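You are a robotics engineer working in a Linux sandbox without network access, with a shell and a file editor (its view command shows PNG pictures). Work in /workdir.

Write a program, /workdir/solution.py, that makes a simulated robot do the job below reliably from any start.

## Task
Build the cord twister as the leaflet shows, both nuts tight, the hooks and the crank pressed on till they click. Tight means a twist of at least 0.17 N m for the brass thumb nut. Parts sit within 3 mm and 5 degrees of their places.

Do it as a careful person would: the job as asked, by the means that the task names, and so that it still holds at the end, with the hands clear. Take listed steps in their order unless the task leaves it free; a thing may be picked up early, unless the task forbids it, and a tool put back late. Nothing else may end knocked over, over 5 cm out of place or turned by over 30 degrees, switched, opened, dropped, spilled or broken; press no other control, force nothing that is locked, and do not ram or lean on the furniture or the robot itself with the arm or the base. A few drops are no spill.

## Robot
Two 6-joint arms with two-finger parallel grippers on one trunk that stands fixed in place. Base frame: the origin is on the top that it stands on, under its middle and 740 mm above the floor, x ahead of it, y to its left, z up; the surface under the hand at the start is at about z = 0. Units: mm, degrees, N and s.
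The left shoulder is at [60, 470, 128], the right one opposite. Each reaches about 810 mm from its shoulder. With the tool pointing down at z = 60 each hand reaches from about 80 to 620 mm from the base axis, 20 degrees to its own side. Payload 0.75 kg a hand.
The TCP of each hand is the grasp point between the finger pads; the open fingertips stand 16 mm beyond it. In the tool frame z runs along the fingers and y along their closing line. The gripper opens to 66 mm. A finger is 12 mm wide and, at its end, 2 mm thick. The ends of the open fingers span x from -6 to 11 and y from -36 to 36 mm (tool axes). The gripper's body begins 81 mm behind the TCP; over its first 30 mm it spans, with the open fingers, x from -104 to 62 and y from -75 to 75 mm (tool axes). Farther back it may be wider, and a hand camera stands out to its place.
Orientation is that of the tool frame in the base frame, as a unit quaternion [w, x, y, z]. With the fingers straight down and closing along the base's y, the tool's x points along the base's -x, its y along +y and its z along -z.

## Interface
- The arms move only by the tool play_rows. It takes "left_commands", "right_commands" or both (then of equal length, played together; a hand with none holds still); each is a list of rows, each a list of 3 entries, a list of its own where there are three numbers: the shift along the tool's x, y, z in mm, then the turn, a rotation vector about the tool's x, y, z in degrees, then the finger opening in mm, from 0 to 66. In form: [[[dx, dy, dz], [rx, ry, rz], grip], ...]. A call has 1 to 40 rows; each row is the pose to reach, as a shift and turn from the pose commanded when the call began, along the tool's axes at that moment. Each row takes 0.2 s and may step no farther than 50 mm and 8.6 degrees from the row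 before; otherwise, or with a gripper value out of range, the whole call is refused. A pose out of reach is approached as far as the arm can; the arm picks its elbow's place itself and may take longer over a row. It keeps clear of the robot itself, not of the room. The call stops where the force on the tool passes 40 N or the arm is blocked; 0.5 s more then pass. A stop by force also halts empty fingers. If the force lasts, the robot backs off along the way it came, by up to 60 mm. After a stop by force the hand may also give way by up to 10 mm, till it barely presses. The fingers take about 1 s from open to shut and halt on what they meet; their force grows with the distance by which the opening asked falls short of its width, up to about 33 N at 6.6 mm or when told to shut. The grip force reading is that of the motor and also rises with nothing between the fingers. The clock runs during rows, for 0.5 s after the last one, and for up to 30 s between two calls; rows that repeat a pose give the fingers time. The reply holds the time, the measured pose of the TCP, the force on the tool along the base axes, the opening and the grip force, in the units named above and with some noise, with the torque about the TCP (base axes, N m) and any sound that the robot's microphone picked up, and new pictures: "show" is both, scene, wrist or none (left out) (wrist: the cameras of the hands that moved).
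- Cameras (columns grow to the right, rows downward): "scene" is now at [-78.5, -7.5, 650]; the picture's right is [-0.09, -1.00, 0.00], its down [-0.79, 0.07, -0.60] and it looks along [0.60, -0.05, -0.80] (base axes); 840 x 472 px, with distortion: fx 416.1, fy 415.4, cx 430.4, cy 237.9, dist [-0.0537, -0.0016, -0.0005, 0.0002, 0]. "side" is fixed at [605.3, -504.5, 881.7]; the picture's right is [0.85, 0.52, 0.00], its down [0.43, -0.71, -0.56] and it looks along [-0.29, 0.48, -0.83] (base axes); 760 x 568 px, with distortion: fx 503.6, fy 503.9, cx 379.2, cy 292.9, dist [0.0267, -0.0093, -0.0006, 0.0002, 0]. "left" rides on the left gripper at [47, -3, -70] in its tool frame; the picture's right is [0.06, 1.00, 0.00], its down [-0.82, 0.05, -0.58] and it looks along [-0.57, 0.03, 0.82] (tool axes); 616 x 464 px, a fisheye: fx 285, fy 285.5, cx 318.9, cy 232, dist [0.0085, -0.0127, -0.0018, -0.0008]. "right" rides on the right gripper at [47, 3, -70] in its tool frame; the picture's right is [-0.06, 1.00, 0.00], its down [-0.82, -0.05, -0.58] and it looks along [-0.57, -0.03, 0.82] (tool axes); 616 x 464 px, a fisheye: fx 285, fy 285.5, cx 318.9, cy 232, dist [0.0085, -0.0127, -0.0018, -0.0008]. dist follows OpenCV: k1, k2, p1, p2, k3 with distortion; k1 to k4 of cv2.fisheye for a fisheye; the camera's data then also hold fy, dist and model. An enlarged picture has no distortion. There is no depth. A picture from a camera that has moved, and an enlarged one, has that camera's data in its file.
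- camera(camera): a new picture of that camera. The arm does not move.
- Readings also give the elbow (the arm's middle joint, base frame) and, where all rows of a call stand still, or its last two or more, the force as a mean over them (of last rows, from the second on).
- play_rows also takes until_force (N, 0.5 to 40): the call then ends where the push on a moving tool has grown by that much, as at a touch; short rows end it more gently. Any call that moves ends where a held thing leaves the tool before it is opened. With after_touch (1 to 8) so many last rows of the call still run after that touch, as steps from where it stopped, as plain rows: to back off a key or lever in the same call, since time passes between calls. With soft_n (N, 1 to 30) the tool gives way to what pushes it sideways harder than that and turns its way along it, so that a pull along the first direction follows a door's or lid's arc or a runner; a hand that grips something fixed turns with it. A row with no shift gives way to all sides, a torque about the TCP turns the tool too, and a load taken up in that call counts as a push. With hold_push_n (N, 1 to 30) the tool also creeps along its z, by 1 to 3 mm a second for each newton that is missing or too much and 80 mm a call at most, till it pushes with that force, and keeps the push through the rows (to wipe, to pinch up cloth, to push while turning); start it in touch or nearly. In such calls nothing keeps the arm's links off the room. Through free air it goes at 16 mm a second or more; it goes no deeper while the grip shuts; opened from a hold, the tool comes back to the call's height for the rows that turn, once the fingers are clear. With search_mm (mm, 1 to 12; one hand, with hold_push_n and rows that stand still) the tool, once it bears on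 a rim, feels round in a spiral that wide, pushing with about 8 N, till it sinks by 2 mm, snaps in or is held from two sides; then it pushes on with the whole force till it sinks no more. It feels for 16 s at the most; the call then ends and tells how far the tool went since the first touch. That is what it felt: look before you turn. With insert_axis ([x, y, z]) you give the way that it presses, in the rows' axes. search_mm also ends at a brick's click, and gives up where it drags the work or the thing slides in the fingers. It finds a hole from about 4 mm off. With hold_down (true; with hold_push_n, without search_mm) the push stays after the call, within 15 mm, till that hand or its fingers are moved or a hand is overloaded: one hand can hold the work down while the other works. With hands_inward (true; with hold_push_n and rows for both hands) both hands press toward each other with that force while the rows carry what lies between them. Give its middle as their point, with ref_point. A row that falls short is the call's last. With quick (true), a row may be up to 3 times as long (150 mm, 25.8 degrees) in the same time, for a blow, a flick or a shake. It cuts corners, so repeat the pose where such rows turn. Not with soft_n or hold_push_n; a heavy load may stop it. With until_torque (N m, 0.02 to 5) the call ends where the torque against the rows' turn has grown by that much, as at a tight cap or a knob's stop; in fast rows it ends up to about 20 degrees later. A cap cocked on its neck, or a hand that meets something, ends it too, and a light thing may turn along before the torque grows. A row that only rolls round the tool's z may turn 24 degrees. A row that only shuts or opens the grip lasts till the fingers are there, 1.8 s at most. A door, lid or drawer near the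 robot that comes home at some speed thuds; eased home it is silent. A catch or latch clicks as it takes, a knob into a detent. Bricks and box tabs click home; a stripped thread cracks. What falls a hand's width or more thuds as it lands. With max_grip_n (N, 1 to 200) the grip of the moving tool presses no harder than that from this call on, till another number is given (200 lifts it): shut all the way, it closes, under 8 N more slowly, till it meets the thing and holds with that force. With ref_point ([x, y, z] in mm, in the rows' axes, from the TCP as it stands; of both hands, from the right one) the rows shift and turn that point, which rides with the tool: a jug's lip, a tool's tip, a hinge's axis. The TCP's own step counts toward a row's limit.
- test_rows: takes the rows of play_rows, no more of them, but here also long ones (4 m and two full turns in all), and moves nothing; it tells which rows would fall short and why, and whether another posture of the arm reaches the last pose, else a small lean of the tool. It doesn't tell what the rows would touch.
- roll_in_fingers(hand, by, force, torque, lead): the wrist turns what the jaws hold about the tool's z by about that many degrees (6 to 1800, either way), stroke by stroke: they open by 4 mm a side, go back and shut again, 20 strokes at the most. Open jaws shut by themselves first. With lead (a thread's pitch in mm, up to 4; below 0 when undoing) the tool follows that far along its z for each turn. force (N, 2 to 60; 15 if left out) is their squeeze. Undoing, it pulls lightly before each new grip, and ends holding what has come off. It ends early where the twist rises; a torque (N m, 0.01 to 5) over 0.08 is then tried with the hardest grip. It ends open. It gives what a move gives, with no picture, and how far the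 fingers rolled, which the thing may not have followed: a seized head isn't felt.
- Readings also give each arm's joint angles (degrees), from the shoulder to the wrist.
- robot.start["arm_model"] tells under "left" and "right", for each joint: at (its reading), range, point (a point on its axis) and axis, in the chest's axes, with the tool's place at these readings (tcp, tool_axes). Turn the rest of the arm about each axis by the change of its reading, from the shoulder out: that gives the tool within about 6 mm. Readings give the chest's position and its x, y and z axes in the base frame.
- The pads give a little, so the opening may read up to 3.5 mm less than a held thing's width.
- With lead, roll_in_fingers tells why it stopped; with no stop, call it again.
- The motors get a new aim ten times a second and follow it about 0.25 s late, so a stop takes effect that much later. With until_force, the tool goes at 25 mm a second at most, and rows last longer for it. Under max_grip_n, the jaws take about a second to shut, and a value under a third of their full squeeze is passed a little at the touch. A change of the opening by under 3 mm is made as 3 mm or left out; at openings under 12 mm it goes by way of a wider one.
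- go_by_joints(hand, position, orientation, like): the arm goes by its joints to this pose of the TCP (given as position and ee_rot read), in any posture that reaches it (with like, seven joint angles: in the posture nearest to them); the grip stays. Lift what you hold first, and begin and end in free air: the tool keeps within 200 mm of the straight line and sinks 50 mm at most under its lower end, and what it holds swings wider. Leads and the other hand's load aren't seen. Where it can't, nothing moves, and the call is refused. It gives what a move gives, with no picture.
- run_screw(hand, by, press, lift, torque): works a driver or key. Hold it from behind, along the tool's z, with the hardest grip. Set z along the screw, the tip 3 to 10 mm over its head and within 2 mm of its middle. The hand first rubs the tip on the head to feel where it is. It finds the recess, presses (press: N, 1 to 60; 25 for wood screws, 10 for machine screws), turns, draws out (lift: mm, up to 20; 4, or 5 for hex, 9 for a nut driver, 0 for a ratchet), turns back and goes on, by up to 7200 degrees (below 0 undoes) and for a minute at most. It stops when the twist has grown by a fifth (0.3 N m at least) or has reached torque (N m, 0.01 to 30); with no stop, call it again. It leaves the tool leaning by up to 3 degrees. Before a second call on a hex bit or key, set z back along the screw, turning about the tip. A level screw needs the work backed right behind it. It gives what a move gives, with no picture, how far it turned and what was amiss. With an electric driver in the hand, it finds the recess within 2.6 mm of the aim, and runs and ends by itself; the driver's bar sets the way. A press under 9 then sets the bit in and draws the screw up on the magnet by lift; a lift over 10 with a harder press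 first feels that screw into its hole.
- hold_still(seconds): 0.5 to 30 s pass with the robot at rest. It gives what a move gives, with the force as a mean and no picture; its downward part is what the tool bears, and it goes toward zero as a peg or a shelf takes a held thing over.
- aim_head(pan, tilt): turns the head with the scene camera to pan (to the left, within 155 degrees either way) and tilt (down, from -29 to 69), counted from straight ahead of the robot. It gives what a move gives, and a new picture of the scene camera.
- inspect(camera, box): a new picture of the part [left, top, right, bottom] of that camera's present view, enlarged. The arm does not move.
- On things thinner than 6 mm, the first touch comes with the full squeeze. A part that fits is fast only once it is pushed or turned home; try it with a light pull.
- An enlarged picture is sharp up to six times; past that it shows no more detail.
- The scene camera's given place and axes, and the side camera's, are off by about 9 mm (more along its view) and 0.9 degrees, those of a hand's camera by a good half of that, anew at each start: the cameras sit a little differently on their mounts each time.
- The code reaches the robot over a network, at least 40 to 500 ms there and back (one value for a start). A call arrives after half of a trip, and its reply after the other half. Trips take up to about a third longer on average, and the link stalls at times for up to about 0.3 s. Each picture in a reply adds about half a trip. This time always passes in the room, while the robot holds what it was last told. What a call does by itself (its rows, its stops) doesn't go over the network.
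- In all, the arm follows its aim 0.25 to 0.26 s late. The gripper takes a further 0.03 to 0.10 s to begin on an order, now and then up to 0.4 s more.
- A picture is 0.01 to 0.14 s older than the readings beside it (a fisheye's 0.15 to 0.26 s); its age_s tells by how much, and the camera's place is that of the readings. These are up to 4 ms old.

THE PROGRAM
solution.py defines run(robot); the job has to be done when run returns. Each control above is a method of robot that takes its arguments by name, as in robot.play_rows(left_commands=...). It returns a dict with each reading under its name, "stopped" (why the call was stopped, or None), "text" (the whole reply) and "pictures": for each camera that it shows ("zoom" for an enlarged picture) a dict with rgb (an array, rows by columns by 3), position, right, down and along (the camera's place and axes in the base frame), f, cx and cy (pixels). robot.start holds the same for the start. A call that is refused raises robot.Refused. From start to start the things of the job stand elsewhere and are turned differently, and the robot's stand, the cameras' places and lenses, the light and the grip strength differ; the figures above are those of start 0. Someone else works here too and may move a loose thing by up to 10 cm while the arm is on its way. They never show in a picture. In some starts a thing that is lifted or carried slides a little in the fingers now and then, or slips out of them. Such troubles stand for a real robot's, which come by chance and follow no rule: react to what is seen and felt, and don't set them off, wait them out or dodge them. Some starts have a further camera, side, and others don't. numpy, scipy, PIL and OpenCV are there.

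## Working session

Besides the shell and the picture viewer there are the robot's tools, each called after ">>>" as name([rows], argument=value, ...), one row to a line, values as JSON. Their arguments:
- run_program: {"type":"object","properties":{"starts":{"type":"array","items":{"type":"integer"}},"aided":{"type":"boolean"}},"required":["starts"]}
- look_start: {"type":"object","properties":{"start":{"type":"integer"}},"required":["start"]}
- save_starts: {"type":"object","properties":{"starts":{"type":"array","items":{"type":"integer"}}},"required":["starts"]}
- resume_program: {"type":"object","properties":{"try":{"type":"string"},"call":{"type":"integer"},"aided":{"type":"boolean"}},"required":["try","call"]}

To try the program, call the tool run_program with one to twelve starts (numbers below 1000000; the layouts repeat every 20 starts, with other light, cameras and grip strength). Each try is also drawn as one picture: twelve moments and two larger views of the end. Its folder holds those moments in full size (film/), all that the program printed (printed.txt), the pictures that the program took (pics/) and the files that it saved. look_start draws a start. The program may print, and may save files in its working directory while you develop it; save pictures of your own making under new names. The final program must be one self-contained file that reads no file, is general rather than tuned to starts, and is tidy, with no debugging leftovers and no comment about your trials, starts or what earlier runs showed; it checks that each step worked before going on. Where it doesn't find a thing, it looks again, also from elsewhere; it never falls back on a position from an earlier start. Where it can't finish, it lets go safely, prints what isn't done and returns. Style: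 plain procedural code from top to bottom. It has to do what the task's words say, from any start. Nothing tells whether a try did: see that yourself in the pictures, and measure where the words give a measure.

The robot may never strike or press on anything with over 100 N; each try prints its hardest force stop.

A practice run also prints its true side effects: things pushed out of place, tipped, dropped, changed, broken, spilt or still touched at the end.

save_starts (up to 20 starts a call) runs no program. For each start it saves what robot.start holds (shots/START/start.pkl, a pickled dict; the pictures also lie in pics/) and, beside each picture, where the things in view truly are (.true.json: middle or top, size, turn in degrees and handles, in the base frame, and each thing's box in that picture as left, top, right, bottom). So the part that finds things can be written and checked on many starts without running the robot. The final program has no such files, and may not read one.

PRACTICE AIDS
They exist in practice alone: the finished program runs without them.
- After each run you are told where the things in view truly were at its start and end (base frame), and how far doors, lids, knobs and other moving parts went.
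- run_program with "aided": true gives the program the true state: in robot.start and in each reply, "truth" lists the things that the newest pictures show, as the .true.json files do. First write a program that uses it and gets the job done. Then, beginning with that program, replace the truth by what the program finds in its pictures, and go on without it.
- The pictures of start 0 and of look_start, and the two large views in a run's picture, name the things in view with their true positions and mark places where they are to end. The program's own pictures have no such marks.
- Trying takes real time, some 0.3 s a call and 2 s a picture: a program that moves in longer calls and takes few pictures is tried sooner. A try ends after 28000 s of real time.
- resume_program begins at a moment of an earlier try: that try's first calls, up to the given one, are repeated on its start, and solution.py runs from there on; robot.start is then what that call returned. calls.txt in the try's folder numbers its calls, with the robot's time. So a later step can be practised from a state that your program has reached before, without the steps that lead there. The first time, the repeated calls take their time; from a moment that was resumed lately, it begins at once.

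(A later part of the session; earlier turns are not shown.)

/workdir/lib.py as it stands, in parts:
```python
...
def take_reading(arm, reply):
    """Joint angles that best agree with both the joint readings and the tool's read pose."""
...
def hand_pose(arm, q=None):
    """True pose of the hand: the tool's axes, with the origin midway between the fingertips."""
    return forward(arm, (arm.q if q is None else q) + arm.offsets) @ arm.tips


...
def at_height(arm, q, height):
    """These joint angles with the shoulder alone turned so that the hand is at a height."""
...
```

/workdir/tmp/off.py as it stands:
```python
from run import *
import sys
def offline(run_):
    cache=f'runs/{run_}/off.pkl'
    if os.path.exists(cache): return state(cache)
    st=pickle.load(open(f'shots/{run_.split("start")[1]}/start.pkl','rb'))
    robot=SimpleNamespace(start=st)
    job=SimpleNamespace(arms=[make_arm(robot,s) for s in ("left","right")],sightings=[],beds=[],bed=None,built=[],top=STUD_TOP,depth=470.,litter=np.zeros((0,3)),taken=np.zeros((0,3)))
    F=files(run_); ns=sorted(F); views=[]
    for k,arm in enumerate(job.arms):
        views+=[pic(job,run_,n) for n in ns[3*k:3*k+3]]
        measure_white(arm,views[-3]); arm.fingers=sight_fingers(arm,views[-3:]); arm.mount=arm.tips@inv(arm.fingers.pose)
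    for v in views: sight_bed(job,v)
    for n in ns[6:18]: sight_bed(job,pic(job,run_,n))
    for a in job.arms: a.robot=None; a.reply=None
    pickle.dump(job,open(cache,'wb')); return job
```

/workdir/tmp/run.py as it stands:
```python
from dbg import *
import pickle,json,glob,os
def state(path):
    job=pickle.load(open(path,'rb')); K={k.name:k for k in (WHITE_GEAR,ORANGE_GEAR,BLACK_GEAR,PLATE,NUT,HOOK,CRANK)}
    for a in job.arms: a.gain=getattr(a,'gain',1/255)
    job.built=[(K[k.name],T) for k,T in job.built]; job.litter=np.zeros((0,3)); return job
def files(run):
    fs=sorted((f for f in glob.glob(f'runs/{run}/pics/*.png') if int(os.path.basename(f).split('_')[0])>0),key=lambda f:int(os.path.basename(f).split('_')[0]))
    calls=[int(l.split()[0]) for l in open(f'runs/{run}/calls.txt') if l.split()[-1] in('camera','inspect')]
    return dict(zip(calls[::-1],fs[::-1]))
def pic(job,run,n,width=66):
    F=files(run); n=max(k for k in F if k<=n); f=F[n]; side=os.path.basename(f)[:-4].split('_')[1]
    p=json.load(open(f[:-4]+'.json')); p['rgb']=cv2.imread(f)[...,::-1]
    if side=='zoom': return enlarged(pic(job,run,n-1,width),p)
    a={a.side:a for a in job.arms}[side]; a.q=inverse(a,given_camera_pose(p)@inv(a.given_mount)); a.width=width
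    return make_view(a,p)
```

View /workdir/tmp/m.png

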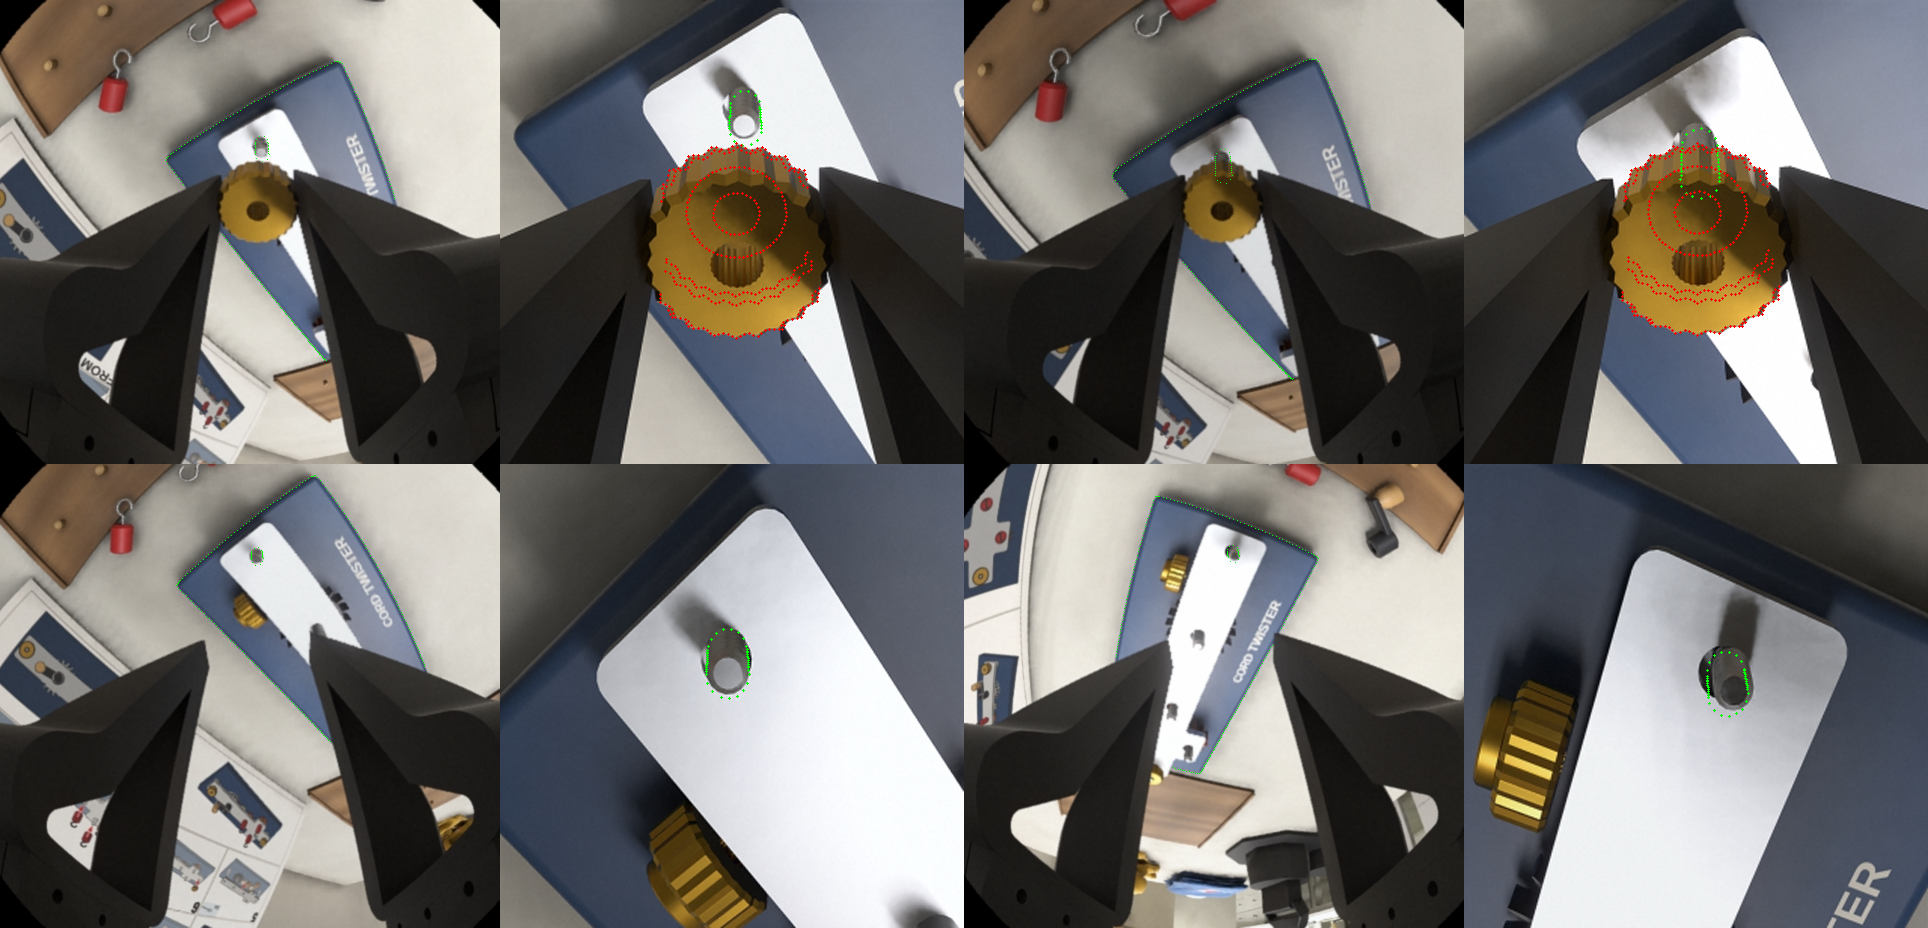

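```bash
cd /workdir && cat > tmp/p2.py <<'EOF'
from off import *
R='060_start5001'; job=offline(R); arm=job.arms[1]
v=pic(job,R,552,22.9); q0=arm.q.copy(); H0=hand_pose(arm); print(q0,H0[:3,3],H0[:3,2])
for z in (53.5,50,45): print(hand_pose(arm,at_height(arm,q0,z))[:3,3])
take_reading(arm,{"right_ee_rot":[0.025,-0.524,0.852,-0.005],"right_position":[375.8,-2.8,70.1],"right_joint angles":[56.6,45.8,0.0,48.9,-1.7,83.0,-6.5],"right_grip_width":22.9,"text":""})
H=hand_pose(arm); print(arm.q,arm.q-q0,H[:3,3],H[:3,2])
EOF
./py tmp/p2.py; ls runs/061_start5001/pics; grep -h -B12 -A3 "put_on" runs/058_start46/trace.txt | grep -A16 -B2 "thumb nut" | cut -c1-220 | head -70; cat dev/trace.py
```

```text
[56.57 45.15 48.54 -1.75 84.27 -6.49] [374.78 -19.91  63.06] [-0.01  0.   -1.  ]
[374.08 -20.9   53.5 ]
[373.8 -21.3  50. ]
[373.37 -21.91  45.  ]
[56.57 45.84 48.9  -1.72 82.97 -6.49] [ 0.    0.69  0.36  0.03 -1.3  -0.01] [376.1  -17.79  54.44] [-0.    0.01 -1.  ]
616_right.json
616_right.png
[373 570] bring ==== cover plate [-0.4 -0.5 32.2] t1 h0
[373 570] STATE s7.pkl at call 373
[380 586]   fit_part thumb nut s0.81 n219 [ 315.7 -273.8    5.5] t0 h51 | err [-7.3 -1.8 -0.5] true t0 y171.0
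[380 586]  find thumb nut [ 315.7 -273.8    5.5] t0 h51
[380 587]  plan_way 7.9 right yaw95 pitch-30 q[ 19.   5. 134.  45.  41.  66.]
[384 598]       >> lag right [ 19.   1. 132.  42.  46.  70.] [-0.4  0.2  0.2  2.2 -0.  -2.3]
[390 607]   reach_round s0.66 n197 moved [-0.3  0.5 -0.2] grip-in-hand [-0.3 -0.5 -4.8] F[2.5 0.1 1.1]
[392 611]   lift True 24.6 right load lag [-0.1  0.9  0.6  1.3 -0.3 -1.4]
[392 611]  pick True w22.3
[397 621]   load s0.91 n167 [ 0.2  0.3 -5.4] turn [-0.1  0.3  1.3] [408.3  82.   81.8] t1 h51 | err [-3.6 -1.   0.8] true t1 y171.0
[403 640]   load s0.92 n167 [ 0.2  0.3 -5.5] turn [-0.1  0.2  0.1] [407.2  84.3  59.7] t1 h51 | err [-3.9 -0.8  0.7] true t1 y171.0
[406 645]   lower True off -1.8
[407 652]   press 5 [407.3  83.6  44.2] t1 h51 F[-0.4 -3.6  7.9] 
[407 652]  put_on True
[409 655]  lift True 15.4 right empty lag [-0.   0.8  1.2  0.4 -1.3 -0.9]
[413 663]  fit_part thumb nut s0.91 n263 [406.9  83.1  43.8] t0 h51 | err [-4.1 -0.9  0.8] true t0 y171.0
[413 663] bring ==== thumb nut [-106.3   -0.4   43.8] t0 h-151
--
[516 998]   free_spots [[310, -100], [300, -286], [308, -346]]
[520 1018]   free_spots [[268, 254], [328, 240], [274, 378], [202, 142], [334, 364], [396, 232]]
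[520 1032]  plan_way 13.7 right yaw11 pitch-20 q[  33.   26.   98.  -13.   37. -153.]
[531 1054]   reach_round s0.82 n305 moved [-0.1 -0.7  1.2] grip-in-hand [-0.6  0.7 -4.7] F[ 1.2  0.3 -1.3]
[533 1057]   lift True 18.8 right load lag [-0.1  1.1  0.4  0.5 -0.6 -0.1]
[533 1057]  pick True w22.3
[539 1070]   load s0.88 n212 [-0.4  0.3 -1.6] turn [ 1.5  3.5 -1.2] [202.4   1.5  82.9] t2 h160 | err [-5.4  0.6  1.9] true t2 y85.0
[539 1070]   bed s1.00 n34 [-0.5 -0.3 -0.1  0.   0.  -0.1]
[545 1087]   load s0.83 n199 [-0.4  0.2 -1.6] turn [ 0.  -0.2 -0.1] [202.6   3.9  61.5] t1 h160 | err [-4.5 -0.2  1.5] true t1 y85.0
[545 1087]   bed s0.95 n41 [ 0.3  0.2  0.3 -0.  -0.  -0.2]
[548 1093]   lower True off 1.1
[549 1100]   press 5 [202.    3.6  44.8] t1 h160 F[ 2.6  0.4 11.1] 
[549 1100]  put_on True
[551 1102]  lift True 12.7 right empty lag [-0.   1.1  1.2 -0.8 -1.7 -1. ]
[556 1110]  fit_part thumb nut s0.87 n266 [202.    2.5  43.9] t0 h160 | err [-5.  -0.6  0.9] true t0 y85.0
[556 1110] bring ==== thumb nut [114.5  -0.2  43.9] t0 h-42
--
[660 1474] tighten ==== True ([206.0, 7.0, 44.0], 75.0, 0)
[660 1474] STATE s9.pkl at call 660
[669 1491]   fit_part hook s0.84 n158 [ 521.3 -278.8    7.2] t90 h-135 | err [-6.4 -1.4 -0.9] true t90 y-46.0
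[669 1491]  find hook [ 520.9 -279.     7.8] t90 h-136
[669 1491]  plan_way 20.2 right yaw224 pitch45 q[  14.   21.  118.   89.   20. -116.]
[681 1508]   reach_round s0.81 n154 moved [-0.8 -0.4 -0.3] grip-in-hand [ 0.3  0.1 -3. ] F[ 0.4  0.6 -2.9]
[683 1511]   lift True 23.8 right load lag [-0.   0.7  0.3  1.4  0.1 -1.4]
[683 1511]  pick True w14.7
[689 1525]   load s0.75 n82 [ 0.1  0.2 -3.3] turn [-4.4 -0.4  4.7] [375.5  44.5  86.6] t2 h-60 | err [-4.  -0.3  0.9] true t1 y-154.0
[695 1538]   load s0.71 n76 [ 0.1  0.2 -3.3] turn [ 1.3  0.1 -1.6] [373.1  46.8  62.6] t1 h-58 | err [-4.3 -0.5  0.9] true t1 y-154.0
[697 1542]   lower True off 0.7
[698 1548]   press 5 [373.5  47.7  42.8] t1 h-57 F[-5.8 -7.9  8.8] 
[698 1548]  put_on True
[700 1551]  lift True 7.5 right empty lag [-0.   1.7  1.1  0.2 -1.4 -0.7]
[705 1558]  fit_part hook s0.80 n146 [373.   46.1  42.5] t0 h-72 | err [-4.1 -1.1  0.8] true t0 y-160.0

# ---- tracing
import time as _time
_R=[None]; _depth=[0]
def say(*a):
    with open("trace.txt","a") as f: print("[%d %.0f]"%(_R[0].n,_time.time()-_T0)+" "*_depth[0],*a,file=f)
_T0=_time.time()
def fmt(T): return "None" if T is None else "%s t%.0f h%.0f"%(T[:3,3],angle_between(T[:3,2],EZ),heading(T[:,0]) if T[2,2]>.7 else heading(T[:,2]))
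C0={"white gear":((0,0,6),"white"),"orange gear":((0,0,17),"orange"),"black gear":((0,0,17),"black gear"),"thumb nut":((0,0,7),"nut"),"hook":((0,0,19.3),"red hook"),"crank":((14,0,20),"crank"),"cover plate":((4,0,3),"plate")}
def terr(kind,T):
    r=_R[0]
    if T is None or not r.truth: return ""
    c=apply(T,C0[kind.name][0]); ts=[t for t in r.truth if C0[kind.name][1] in t["name"]]
    if not ts: return "true: unseen"
    t=min(ts,key=lambda t:norm(np.array(t["centre"])-c))
    return "| err %s true t%s y%s"%(c-np.array(t["centre"]),t["tilt"],t["yaw"])
def traced(name,show):
    f=globals()[name]
    def g(*a,**k):
        _depth[0]+=1
        try: r=f(*a,**k)
        finally: _depth[0]-=1
        s=show(r,*a,**k)
        if s is not None: say(name,s)
        return r
    globals()[name]=g
_last={}; _seen={}
_bf=best_fit
def best_fit(*a,**k):
    _last["fit"]=_bf(*a,**k); _last.setdefault("fits",[]).append(_last["fit"]); return _last["fit"]
_tk=track
def track(*a,**k):
    _last["track"]=_tk(*a,**k); return _last["track"]
def sc(f): return "s%.2f n%d"%(f.support,f.count)
_fp=fit_part
def fit_part(job,v,kind,*g):
    _last["fits"]=[]; r=_fp(job,v,kind,*g); f=max(_last["fits"],key=lambda f:f.score)
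    say("fit_part %s %s %s %s"%(kind.name,sc(f),fmt(f.pose),terr(kind,f.pose))); return r
traced("find",lambda r,job,kind,*a:"%s %s"%(kind.name,fmt(r)))
def pl(r): return "none" if r is None or not np.isfinite(r.cost) else "%s%.1f %s yaw%.0f pitch%.0f q%s"%("HOLD%g "%r.kind.width if r.kind.grip!=KINDS[r.kind.name].grip else "",r.cost,r.arm.side,heading(r.grasp[:,1])+90,-np.degrees(np.arcsin(r.grasp[2,0])),joints_for(r.arm,r.grasp).round())
traced("plan_way",lambda r,job,kind,T,targets,tried:pl(r)+(" RELAY to "+fmt(r.targets[0]) if r.targets is not targets else ""))
traced("free_spots",lambda r,*a:[s[:2].tolist() for s in r])
traced("reach_round",lambda r,job,arm,kind,T,G,o:"%s moved %s grip-in-hand %s F%s"%(sc(_last["track"]),None if r is None else apply(r,kind.grip)-apply(T,kind.grip),None if r is None else apply(inv(hand_pose(arm))@r,kind.grip),np.array(arm.reply[arm.side+"_ft_force"])))
traced("pick",lambda r,job,arm,*a:"%s w%.1f"%(r,arm.width))
_sl=sight_load
def sight_load(arm,view):
    b=arm.load.held; _sl(arm,view); k=arm.load.kind
    say("load",sc(_last["fit"]),apply(arm.load.held,k.grip),"turn",rotvec(arm.load.held[:3,:3]@b[:3,:3].T),fmt(carried(arm)),terr(k,carried(arm)))
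_fb=follow_bed
def follow_bed(job,view,blockers=()):
    b=job.bed; r=_fb(job,view,blockers); f=_last["track"]
    d=untwist(inv(b)@f.pose)
    if f.support<.85 or f.count<100 or norm(d[:2])>1.2: say("bed",sc(f),d)
    return r
traced("press",lambda r,arm,force,*a,**k:"%s %s F%s %s"%(force,fmt(carried(arm)) if arm.load else hand_pose(arm)[:3,3],np.array(arm.reply[arm.side+"_ft_force"]),txt(arm)))
traced("lower",lambda r,arm,h,*a:"%s off %.1f"%(r<2.5,r) if arm.load or r>2.5 else None)
_pl=play
def play(arm,aims,**o):
    r=_pl(arm,aims,**o)
    if len(aims) and not o and np.abs(arm.aim-aims[-1]).max()>.01: say("   >> cut short",arm.side,arm.q.round(),(arm.q-aims[-1]).round(1))
    return r
_lk=look
def look(arm):
    v=_lk(arm)
    if np.abs(arm.q-arm.aim).max()>1.8: say("   >> lag",arm.side,arm.q.round(),(arm.q-arm.aim).round(1))
    return v
def tnut(p):
    ts=[t for t in _R[0].truth or [] if "nut" in t["name"]]
    return ts and (lambda t:(t["centre"],t["yaw"],t["tilt"]))(min(ts,key=lambda t:norm(np.array(t["centre"][:2])-p[:2])))
traced("roll",lambda r,arm,a,step,**o:"%s q6 %.0f z%.1f w%.1f tq %s ax %.3f"%(r,arm.q[5],hand_pose(arm)[2,3],arm.width,arm.reply[arm.side+"_ft_torque"][2],-forward(arm,arm.q)[:3,2]@arm.reply[arm.side+"_ft_torque"]) if o else None)
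traced("tighten",lambda r,job,T,post:"==== %s %s"%(r,tnut(T[:3,3])))
traced("press_home",lambda r,job,kind,*a:"==== %s"%r)
traced("from_the_top",lambda r,*a:r[0] and "%s lean %.0f %s"%(r[0].side,angle_between(r[1][:3,2],-EZ),joints_for(*r).round()))
traced("centre_on",lambda r,arm,p:"%s %s nut z%.1f in-hand %s z%.1f"%(r,sc(_last["fit"]),p[2]-9,apply(inv(hand_pose(arm)),p)-ON_AXIS,hand_pose(arm)[2,3]))
_rs=rest
def rest(arm):
    _rs(arm); _last.setdefault("tq",[]).append(round(float(-forward(arm,arm.q)[:3,2]@arm.reply[arm.side+"_ft_torque"]),2))
_wr=wrench
def wrench(arm):
    _last["tq"]=[]; r=_wr(arm); say("wrench",r,_last["tq"],"w",arm.width,tnut(hand_pose(arm)[:3,3])); return r
_lf=lift
def lift(arm,by):
    z=hand_pose(arm)[2,3]; r=_lf(arm,by)
    if by>5: say("lift",r,"%.1f"%(hand_pose(arm)[2,3]-z),arm.side,"load" if arm.load else "empty","lag",(arm.q-arm.aim).round(1))
    return r
traced("stroke_span",lambda r,*a:r)
traced("put_on",lambda r,*a:r)
traced("seek_bed",lambda r,*a:r)
traced("bring",lambda r,job,kind,pin,hint:"==== %s %s"%(kind.name,None if r is None else fmt(inv(job.bed)@r)))
class Logger(Logger):
    def __init__(s,robot): super().__init__(robot); _R[0]=s
    def __getattr__(s,name):
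        f=getattr(s._r,name)
        def call(**k):
            r=f(**k); s.n+=1
            if r.get("truth"):
                s.truth=r["truth"]
                for t in s.truth:
                    if t["name"].endswith(("bed","board","leaflet")):
                        key=(t["name"],t["centre"][1]>0 and "board" in t["name"]); now=np.r_[t["centre"][:2],t["yaw"]*2]; was=_seen.setdefault(key,now)
                        if norm(now-was)>2.5: say("!! MOVED",t["name"],now-was); _seen[key]=now
            odd=[l for l in r["text"].split("\n") if l and not l.startswith(("left_","right_","chest","head","time_s","left joints","right joints","stops so far")) and "so far" not in l] if name not in("camera","inspect") else []
            if odd: say("   >>",name," / ".join(odd)[:260])
            return r
        return call
    def save(s): pass
def new_job(robot):
    return SimpleNamespace(arms=[make_arm(robot,s) for s in ("left","right")],sightings=[],beds=[],bed=None,built=[],depth=470.0,top=STUD_TOP)
KINDS={k.name:k for k in (WHITE_GEAR,ORANGE_GEAR,BLACK_GEAR,PLATE,NUT,HOOK,CRANK)}
_ls=load_state
def load_state(robot,path):
    job=_ls(robot,path)
    for a in job.arms:
        if not hasattr(a,"senses"):
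            a.senses=np.r_[np.ones(5),np.sign(a.axes[5]@a.home[:3,2])]; a.axes=a.axes*a.senses[:,None]
            a.q=a.q*a.senses; a.aim=a.aim*a.senses; a.offsets=a.offsets*a.senses
            for s in job.sightings:
                if s.arm is a: s.q=s.q*a.senses
    job.built=[(KINDS[k.name],T) for k,T in job.built]; job.litter=np.zeros((0,3)); return job
```

```bash
cd /workdir && cat > tmp/st.py <<'EOF'
import glob,re,collections
C=collections.Counter(); out=[]
for f in sorted(glob.glob('runs/0[3-5]*/trace.txt')):
    if int(f[5:8])<33: continue
    L=open(f).read().split('\n'); kind=None; start=None
    for i,l in enumerate(L):
        m=re.search(r' find (.*?) (\[|None)',l) or re.search(r'fit_part (.*?) s\d',l)
        if m: kind=m.group(1)
        if ' pick True' in l: start=i
        if ' put_on ' in l and start is not None:
            seg=L[start:i+1]; n=sum(' press 5' in s for s in seg); lost=any('held thing left' in s for s in seg)
            C[(kind,n,l.split()[-1],lost)]+=1
            if n>1: out.append((f,kind,[s for s in L[start:i+4] if re.search('load s|lower|press|>>|put_on|fit_part|====',s)]))
            start=None
for k in sorted(C): print(k,C[k])
import pickle; pickle.dump(out,open('tmp/st.pkl','wb'))
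for f,kind,seg in out:
    if kind in('thumb nut',):
        print('==',f,kind)
        for s in seg: print(s[:230])
EOF
python3 tmp/st.py | head -150
```

```text
('black gear', 0, 'False', False) 15
('black gear', 1, 'True', False) 79
('black gear', 2, 'True', False) 11
('black gear', 4, 'True', False) 1
('cover plate', 0, 'False', False) 8
('cover plate', 0, 'False', True) 2
('cover plate', 1, 'True', False) 66
('cover plate', 2, 'True', False) 43
('cover plate', 3, 'True', False) 1
('crank', 0, 'False', False) 9
('crank', 0, 'False', True) 1
('crank', 1, 'True', False) 60
('crank', 2, 'False', False) 2
('crank', 2, 'True', False) 24
('crank', 3, 'True', False) 1
('hook', 0, 'False', False) 19
('hook', 1, 'True', False) 200
('hook', 2, 'True', False) 66
('hook', 4, 'True', False) 1
('hook', 6, 'False', False) 1
('orange gear', 0, 'False', False) 17
('orange gear', 1, 'True', False) 250
('orange gear', 2, 'True', False) 18
('orange gear', 3, 'True', False) 5
('orange gear', 4, 'True', False) 2
('orange gear', 6, 'True', False) 1
('orange gear', 10, 'True', False) 1
('thumb nut', 0, 'False', False) 25
('thumb nut', 0, 'False', True) 3
('thumb nut', 1, 'True', False) 141
('thumb nut', 2, 'False', False) 1
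('thumb nut', 2, 'True', False) 36
('thumb nut', 3, 'True', False) 1
('thumb nut', 5, 'True', False) 1
('thumb nut', 6, 'True', False) 1
('thumb nut', 8, 'True', False) 1
('white gear', 0, 'False', False) 12
('white gear', 1, 'True', False) 90
('white gear', 2, 'True', False) 94
('white gear', 3, 'True', False) 1
('white gear', 4, 'True', False) 2
('white gear', 8, 'False', False) 1
== runs/033_start21/trace.txt thumb nut
[544 2434]   load s0.80 n159 [ 0.9  0.5 -5.5] turn [0.8 0.1 0.6] [377.8 -19.6  87.3] t1 h0 | err [-2.3 -3.6  0.3] true t1 y-105.0
[549 2472]   load s0.79 n155 [ 1.1  0.6 -5.9] turn [-0.3 -0.1 14.8] [374.9 -19.3  57.1] t1 h-15 | err [-2.  -4.4  1.1] true t1 y-105.0
[553 2495]   lower False off 4.3
[554 2510]   press 5 [376.1 -17.9  52.9] t1 h-15 F[ 8.7 11.3  9. ] 
[555 2538]       >> play_rows the right tool went since the first touch: [-1.9, -2.5, -9.2] / stopped in row 10 (right hand): it sank and bears again, or is held from two sides; the commanded pose is now the measured one
[555 2538]   press 5 [374.3 -20.2  43.7] t1 h-15 F[-0.3 -0.2  3.3] 
[555 2538]  put_on True
[561 2556]  fit_part thumb nut s0.76 n203 [374.9 -20.6  43.3] t0 h-16 | err [-1.1 -3.7  0.3] true t0 y-106.0
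[561 2556] bring ==== thumb nut [114.6  -0.2  43.3] t0 h73
== runs/033_start22/trace.txt thumb nut
[541 2565]   load s0.86 n174 [ 0.4  0.2 -5.1] turn [ 0.2  0.7 -0.2] [247.1 -84.3  82.6] t1 h45 | err [ 0.1 -1.2  1.6] true t1 y-74.0
[550 2616]   load s0.87 n174 [ 0.3  0.2 -5. ] turn [ 0.1 -0.1  0. ] [248.  -78.5  59.6] t1 h45 | err [ 0.9 -0.6  1.6] true t1 y-74.0
[554 2641]   lower False off 3.7
[555 2654]   press 5 [248.6 -77.   52.8] t1 h45 F[0.2 1.5 6.8] 
[556 2696]       >> play_rows the right tool went since the first touch: [-1.8, -4.1, -8.9] / stopped in row 10 (right hand): it sank and bears again, or is held from two sides; the commanded pose is now the measured one
[556 2696]   press 5 [247.  -80.9  43.6] t1 h45 F[2.3 6.9 4.4] 
[556 2696]  put_on True
[562 2714]  fit_part thumb nut s0.86 n260 [246.9 -81.1  43.3] t0 h47 | err [ 0.9 -0.1  0.3] true t0 y-73.0
[562 2714] bring ==== thumb nut [115.   -0.2  43.3] t0 h151
== runs/033_start30/trace.txt thumb nut
[398 1417]   load s0.90 n185 [-0.5  0.2 -5.5] turn [ 0.8 -0.2 -0.9] [198.6  43.5  82.3] t1 h41 | err [ 3.5 -3.4  2.3] true t1 y-125.0
[405 1455]   load s0.89 n185 [-0.4  0.2 -5.6] turn [ 0.1 -0.4 14.9] [199.2  47.3  61.1] t1 h26 | err [ 4.1 -2.9  2.1] true t1 y-125.0
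[409 1477]   lower False off 4.2
[410 1487]   press 5 [198.3  47.5  53.2] t1 h26 F[2.1 9.2 8.6] 
[411 1508]       >> play_rows the right tool went since the first touch: [0.2, 0.1, -9.0] / stopped in row 10 (right hand): it sank and bears again, or is held from two sides; the commanded pose is now the measured one
[411 1508]   press 5 [198.6  47.6  44.4] t1 h26 F[-1.5 -4.7  0.3] 
[411 1508]  put_on True
[417 1523]  fit_part thumb nut s0.88 n272 [198.5  46.9  44.3] t1 h29 | err [ 3.5 -2.2  1.3] true t0 y-122.0
[417 1523] bring ==== thumb nut [-106.2    0.    44.3] t1 h64
== runs/033_start32/trace.txt thumb nut
[554 2274]   load s0.93 n157 [ 0.7  0.1 -5.8] turn [-1.6 -0.8 -0.5] [464.2 115.6  86.8] t1 h81 | err [-0.8 -1.5  1.8] true t1 y-54.0
[560 2313]   load s0.92 n151 [ 0.7  0.2 -5.9] turn [0.2 0.  0.2] [464.9 118.1  62.8] t0 h81 | err [-1.1 -1.   1.8] true t0 y-54.0
[562 2328]   lower False off 7.0
[563 2341]   press 5 [464.7 117.9  53. ] t0 h81 F[ 6.3 10.   8.4] 
[564 2375]       >> play_rows the right tool went since the first touch: [3.2, 3.5, -5.7] / stopped in row 10 (right hand): it sank and bears again, or is held from two sides; the commanded pose is now the measured one
[564 2375]   press 5 [468.4 121.7  47. ] t2 h81 F[ 8.8 13.5  5.1] 
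[566 2384]      >> cut short right [57. 64. 19. -5. 61.  6.] [-0.1 -2.8  8.  -0.1 -4.3  0.5]
[570 2395]   load s0.38 n67 [ 0.7  0.2 -5.9] turn [0. 0. 0.] [463.3 114.8  93.9] t0 h80 | err [ 1.2  0.8 -0.1] true t34 y-52.0
[571 2402]      >> play_rows right hand out of reach, approached as far as the arm can: row 1 (row 1: the arm is stretched; short by 3.0 mm and 0.0 degrees)
[571 2402]      >> cut short right [57. 65. 12. -5. 65.  6.] [ -0.    2.8 -11.3   0.5   9.1  -1. ]
[574 2410]   load s0.38 n74 [ 0.7  0.2 -5.9] turn [0. 0. 0.] [463.3 114.8  93.9] t0 h80 | err [ 1.2  0.8 -0.1] true t34 y-52.0
[581 2453]   load s0.39 n68 [ 0.7  0.2 -5.9] turn [0. 0. 0.] [465.6 118.6  61.6] t1 h80 | err [ 0.5  0.5 -1.4] true t33 y-52.0
[585 2474]   lower False off 3.7
[586 2488]   press 5 [468.2 121.7  46.8] t2 h80 F[13.4 20.6  5.4] 
[587 2558]       >> play_rows the right tool went since the first touch: [2.8, 3.0, -4.0] / stopped in row 10 (right hand): it sank and bears again, or is held from two sides; the commanded pose is now the measured one
[587 2558]   press 5 [471.4 124.9  42.9] t3 h80 F[ 8.3 14.8  5.4] 
[591 2572]      >> lag right [57. 64. 15. -5. 63.  6.] [ 0.1 -2.4  4.2 -0.  -2.1  0.4]
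[592 2575]   load s0.61 n31 [-3.1  0.3  0. ] turn [0.2 6.5 0.9] [465.9 120.9  82.7] t6 h79 | err [ 5.5  7.4 -6.3] true t55 y-48.0
[600 2628]   load s0.48 n44 [-2.8  0.3 -0.7] turn [-0.7  0.4 -1. ] [464.4 118.3  64.8] t1 h81 | err [ 5.3  6.2 -5.2] true t48 y-49.0
[609 2675]   load s0.40 n62 [-4.9  0.4  2.1] turn [-2.2 -2.9 -3.9] [467.5 120.5  61.8] t4 h85 | err [ 8.2  9.2 -6.2] true t48 y-46.0
[613 2695]   load s0.38 n59 [-4.9  0.4  2.1] turn [0. 0. 0.] [465.9 118.1  75.2] t2 h85 | err [ 7.7  8.9 -6.8] true t50 y-46.0
[616 2709]   lower True off 1.0
[617 2716]   press 5 [468.3 118.9  45.2] t2 h85 F[-1.6 -4.3  7.5] 
[617 2716]  put_on True
[622 2732]     >> lag right [55. 46. 54.  1. 36. -2.] [ 0.1  2.3  0.1  0.7 -0.1 -0.6]
[623 2734]  fit_part thumb nut s0.43 n26 [463.1 121.   45.9] t28 h90 | err [13.4 19.4  8. ] true t0 y-50.0
== runs/033_start33/trace.txt thumb nut
[631 2806]   load s0.85 n164 [-0.7  0.4 -3.2] turn [-0.2 -1.8  0.7] [351.3 143.1  84. ] t2 h134 | err [ 4.3 -3.7  1. ] true t2 y-75.0
[638 2845]   load s0.83 n153 [-0.6  0.4 -3.4] turn [-0.3 -1.1  0.5] [350.8 146.9  66.4] t1 h134 | err [ 3.8 -5.   1.4] true t1 y-76.0
[643 2875]   load s0.85 n156 [-0.4  0.4 -3.7] turn [-0.4 -0.4  0.4] [350.4 145.   62.6] t1 h133 | err [ 4.3 -5.   1.6] true t1 y-76.0
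[647 2897]   lower False off 4.1
[648 2907]   press 5 [352.  148.7  53.4] t1 h133 F[ 6.9 14.   8.8] 
[649 2960]       >> play_rows the right tool went since the first touch: [-2.2, -5.2, -9.3] / stopped in row 10 (right hand): it sank and bears again, or is held from two sides; the commanded pose is now the measured one
[649 2960]   press 5 [349.8 143.4  44.4] t2 h133 F[-2.7 -5.   1.4] 
[649 2960]  put_on True
[656 2983]  fit_part thumb nut s0.96 n271 [349.3 144.2  43.7] t0 h117 | err [ 3.3 -3.8  0.7] true t0 y-78.0
[656 2983] bring ==== thumb nut [114.3   0.3  43.7] t0 h43
== runs/033_start36/trace.txt thumb nut
[580 2836]      >> lag right [ 53.  58.  21.   4.  91. 152.] [-0.2  1.4 -2.8  0.1  1.5  0.1]
[581 2840]   load s0.79 n175 [ 0.8  0.2 -6.7] turn [ 0.5 -0.1  0.4] [422.1  29.3  83.9] t1 h-124 | err [-1.8  0.2  2.9] true t1 y42.0
[585 2874]   load s0.78 n165 [ 1.1  0.2 -7.2] turn [-0.  -0.4 -0.4] [420.   30.2  56.1] t0 h-124 | err [-2.   0.3  3.1] true t1 y41.0
[589 2898]   lower False off 4.8
[590 2915]   press 5 [421.8  32.9  54.9] t1 h-124 F[10.8 14.7  7.8] 
[591 2944]       >> play_rows the right tool went since the first touch: [-2.1, -3.0, -9.5] / stopped in row 10 (right hand): it sank and bears again, or is held from two sides; the commanded pose is now the measured one
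[591 2944]   press 5 [420.2  30.   45.4] t1 h-124 F[1.5 0.3 3.8] 
[591 2944]  put_on True
[598 2972]  fit_part thumb nut s0.93 n256 [419.4  29.9  44.9] t0 h-129 | err [-2.6 -0.1  1.9] true t0 y37.0
[598 2972] bring ==== thumb nut [113.6  -0.8  44.9] t0 h-125
== runs/034_start41/trace.txt thumb nut
[710 3711]   load s0.87 n176 [-1.   0.4 -7.7] turn [ 0.3  0.2 15.5] [377.1 -20.1  86.2] t0 h30 | err [-2.9 -4.1  0.2] true t0 y-104.0
[715 3748]   load s0.90 n180 [-0.9  0.5 -7.9] turn [-0.   0.  14.7] [374.5 -17.6  58.9] t1 h15 | err [-2.5 -3.7  0.9] true t1 y-105.0
[719 3776]   lower False off 4.1
[720 3792]   press 5 [376.6 -15.2  52.7] t1 h15 F[ 7.7 11.7  8.5] 
[721 3825]       >> play_rows the right tool went since the first touch: [3.6, 3.8, -8.5] / stopped in row 10 (right hand): it sank and bears again, or is held from two sides; the commanded pose is now the measured one
[721 3825]   press 5 [380.7 -11.   44.3] t3 h15 F[4.3 5.1 2.2] 
[726 3846]   load s0.48 n73 [-2.   0.7 -8.5] turn [-0.5 35.3 -1.3] [371.4 -22.3  83. ] t35 h11 | err [-3.3 -4.  -0.3] true t45 y-102.0
[731 3877]   load s0.59 n62 [-2.4  0.7 -9.5] turn [12.4 54.9  8.1] [370.2 -25.6  77.7] t56 h67 | err [-4.6 -6.2  0.6] true t10 y-94.0
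[731 3877]  put_on False
[737 3902]  fit_part thumb nut s0.43 n27 [369.9 -36.   79.3] t87 h77 | err [ -4.5 -13.2  29.6] true t0 y-92.0
[741 3917]  fit_part thumb nut s0.34 n67 [370.  -28.6  78.1] t56 h56 | err [-2.8 -7.8 32. ] true t0 y-92.0
[745 3935]  fit_part thumb nut s0.31 n60 [370.1 -25.8  81.2] t64 h75 | err [-4.2 -3.7 34.2] true t0 y-92.0
== runs/034_start51/trace.txt thumb nut
[389 1498]   load s0.91 n181 [-0.5  0.3 -5.3] turn [ 0.6 -0.1 -0.1] [431.1  50.2  84.3] t1 h9 | err [5.  3.2 0.3] true t1 y69.0
[394 1524]   load s0.90 n178 [-0.6  0.3 -5.2] turn [-0.  -0.1 -0.1] [430.7  51.8  59.7] t1 h10 | err [4.6 3.7 0.7] true t1 y69.0
[398 1545]   lower False off 3.8
[399 1560]   press 5 [431.4  52.9  50.7] t1 h9 F[ 4.4  7.3 10.4] 
[400 1588]       >> play_rows the right tool went since the first touch: [-0.8, -1.1, -8.0] / stopped in row 10 (right hand): it sank and bears again, or is held from two sides; the commanded pose is now the measured one
[400 1588]   press 5 [430.7  52.3  42.9] t1 h9 F[-6.1 -9.3 -4.3] 
[400 1588]  put_on True
[406 1603]  fit_part thumb nut s0.94 n267 [430.1  50.6  43.7] t0 h10 | err [5.  3.6 0.7] true t0 y69.0
[406 1603] bring ==== thumb nut [-105.4    1.    43.7] t0 h-165
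== runs/034_start52/trace.txt thumb nut
[398 1476]   load s0.92 n189 [-0.2  0.1 -5.4] turn [0.2 0.1 0. ] [258.5  34.6  83.1] t1 h36 | err [-2.6 -2.4  1.1] true t0 y-53.0
[403 1500]   load s0.89 n180 [-0.2  0.1 -5.5] turn [ 0.  -0.3 -0.1] [260.4  35.5  64. ] t1 h37 | err [-2.7 -2.6  1. ] true t1 y-53.0
[407 1518]   lower False off 4.1
[408 1530]   press 5 [261.7  36.2  53.1] t2 h37 F[2.3 5.8 7. ] 
[409 1587]       >> play_rows the right tool went since the first touch: [-1.7, -0.8, -7.0] / stopped in row 10 (right hand): it sank and bears again, or is held from two sides; the commanded pose is now the measured oneTraceback (most recent call last):
  File "/workdir/tmp/st.py", line 20, in <module>
    for s in seg: print(s[:230])
                  ~~~~~^^^^^^^^^
BrokenPipeError: [Errno 32] Broken pipe
```

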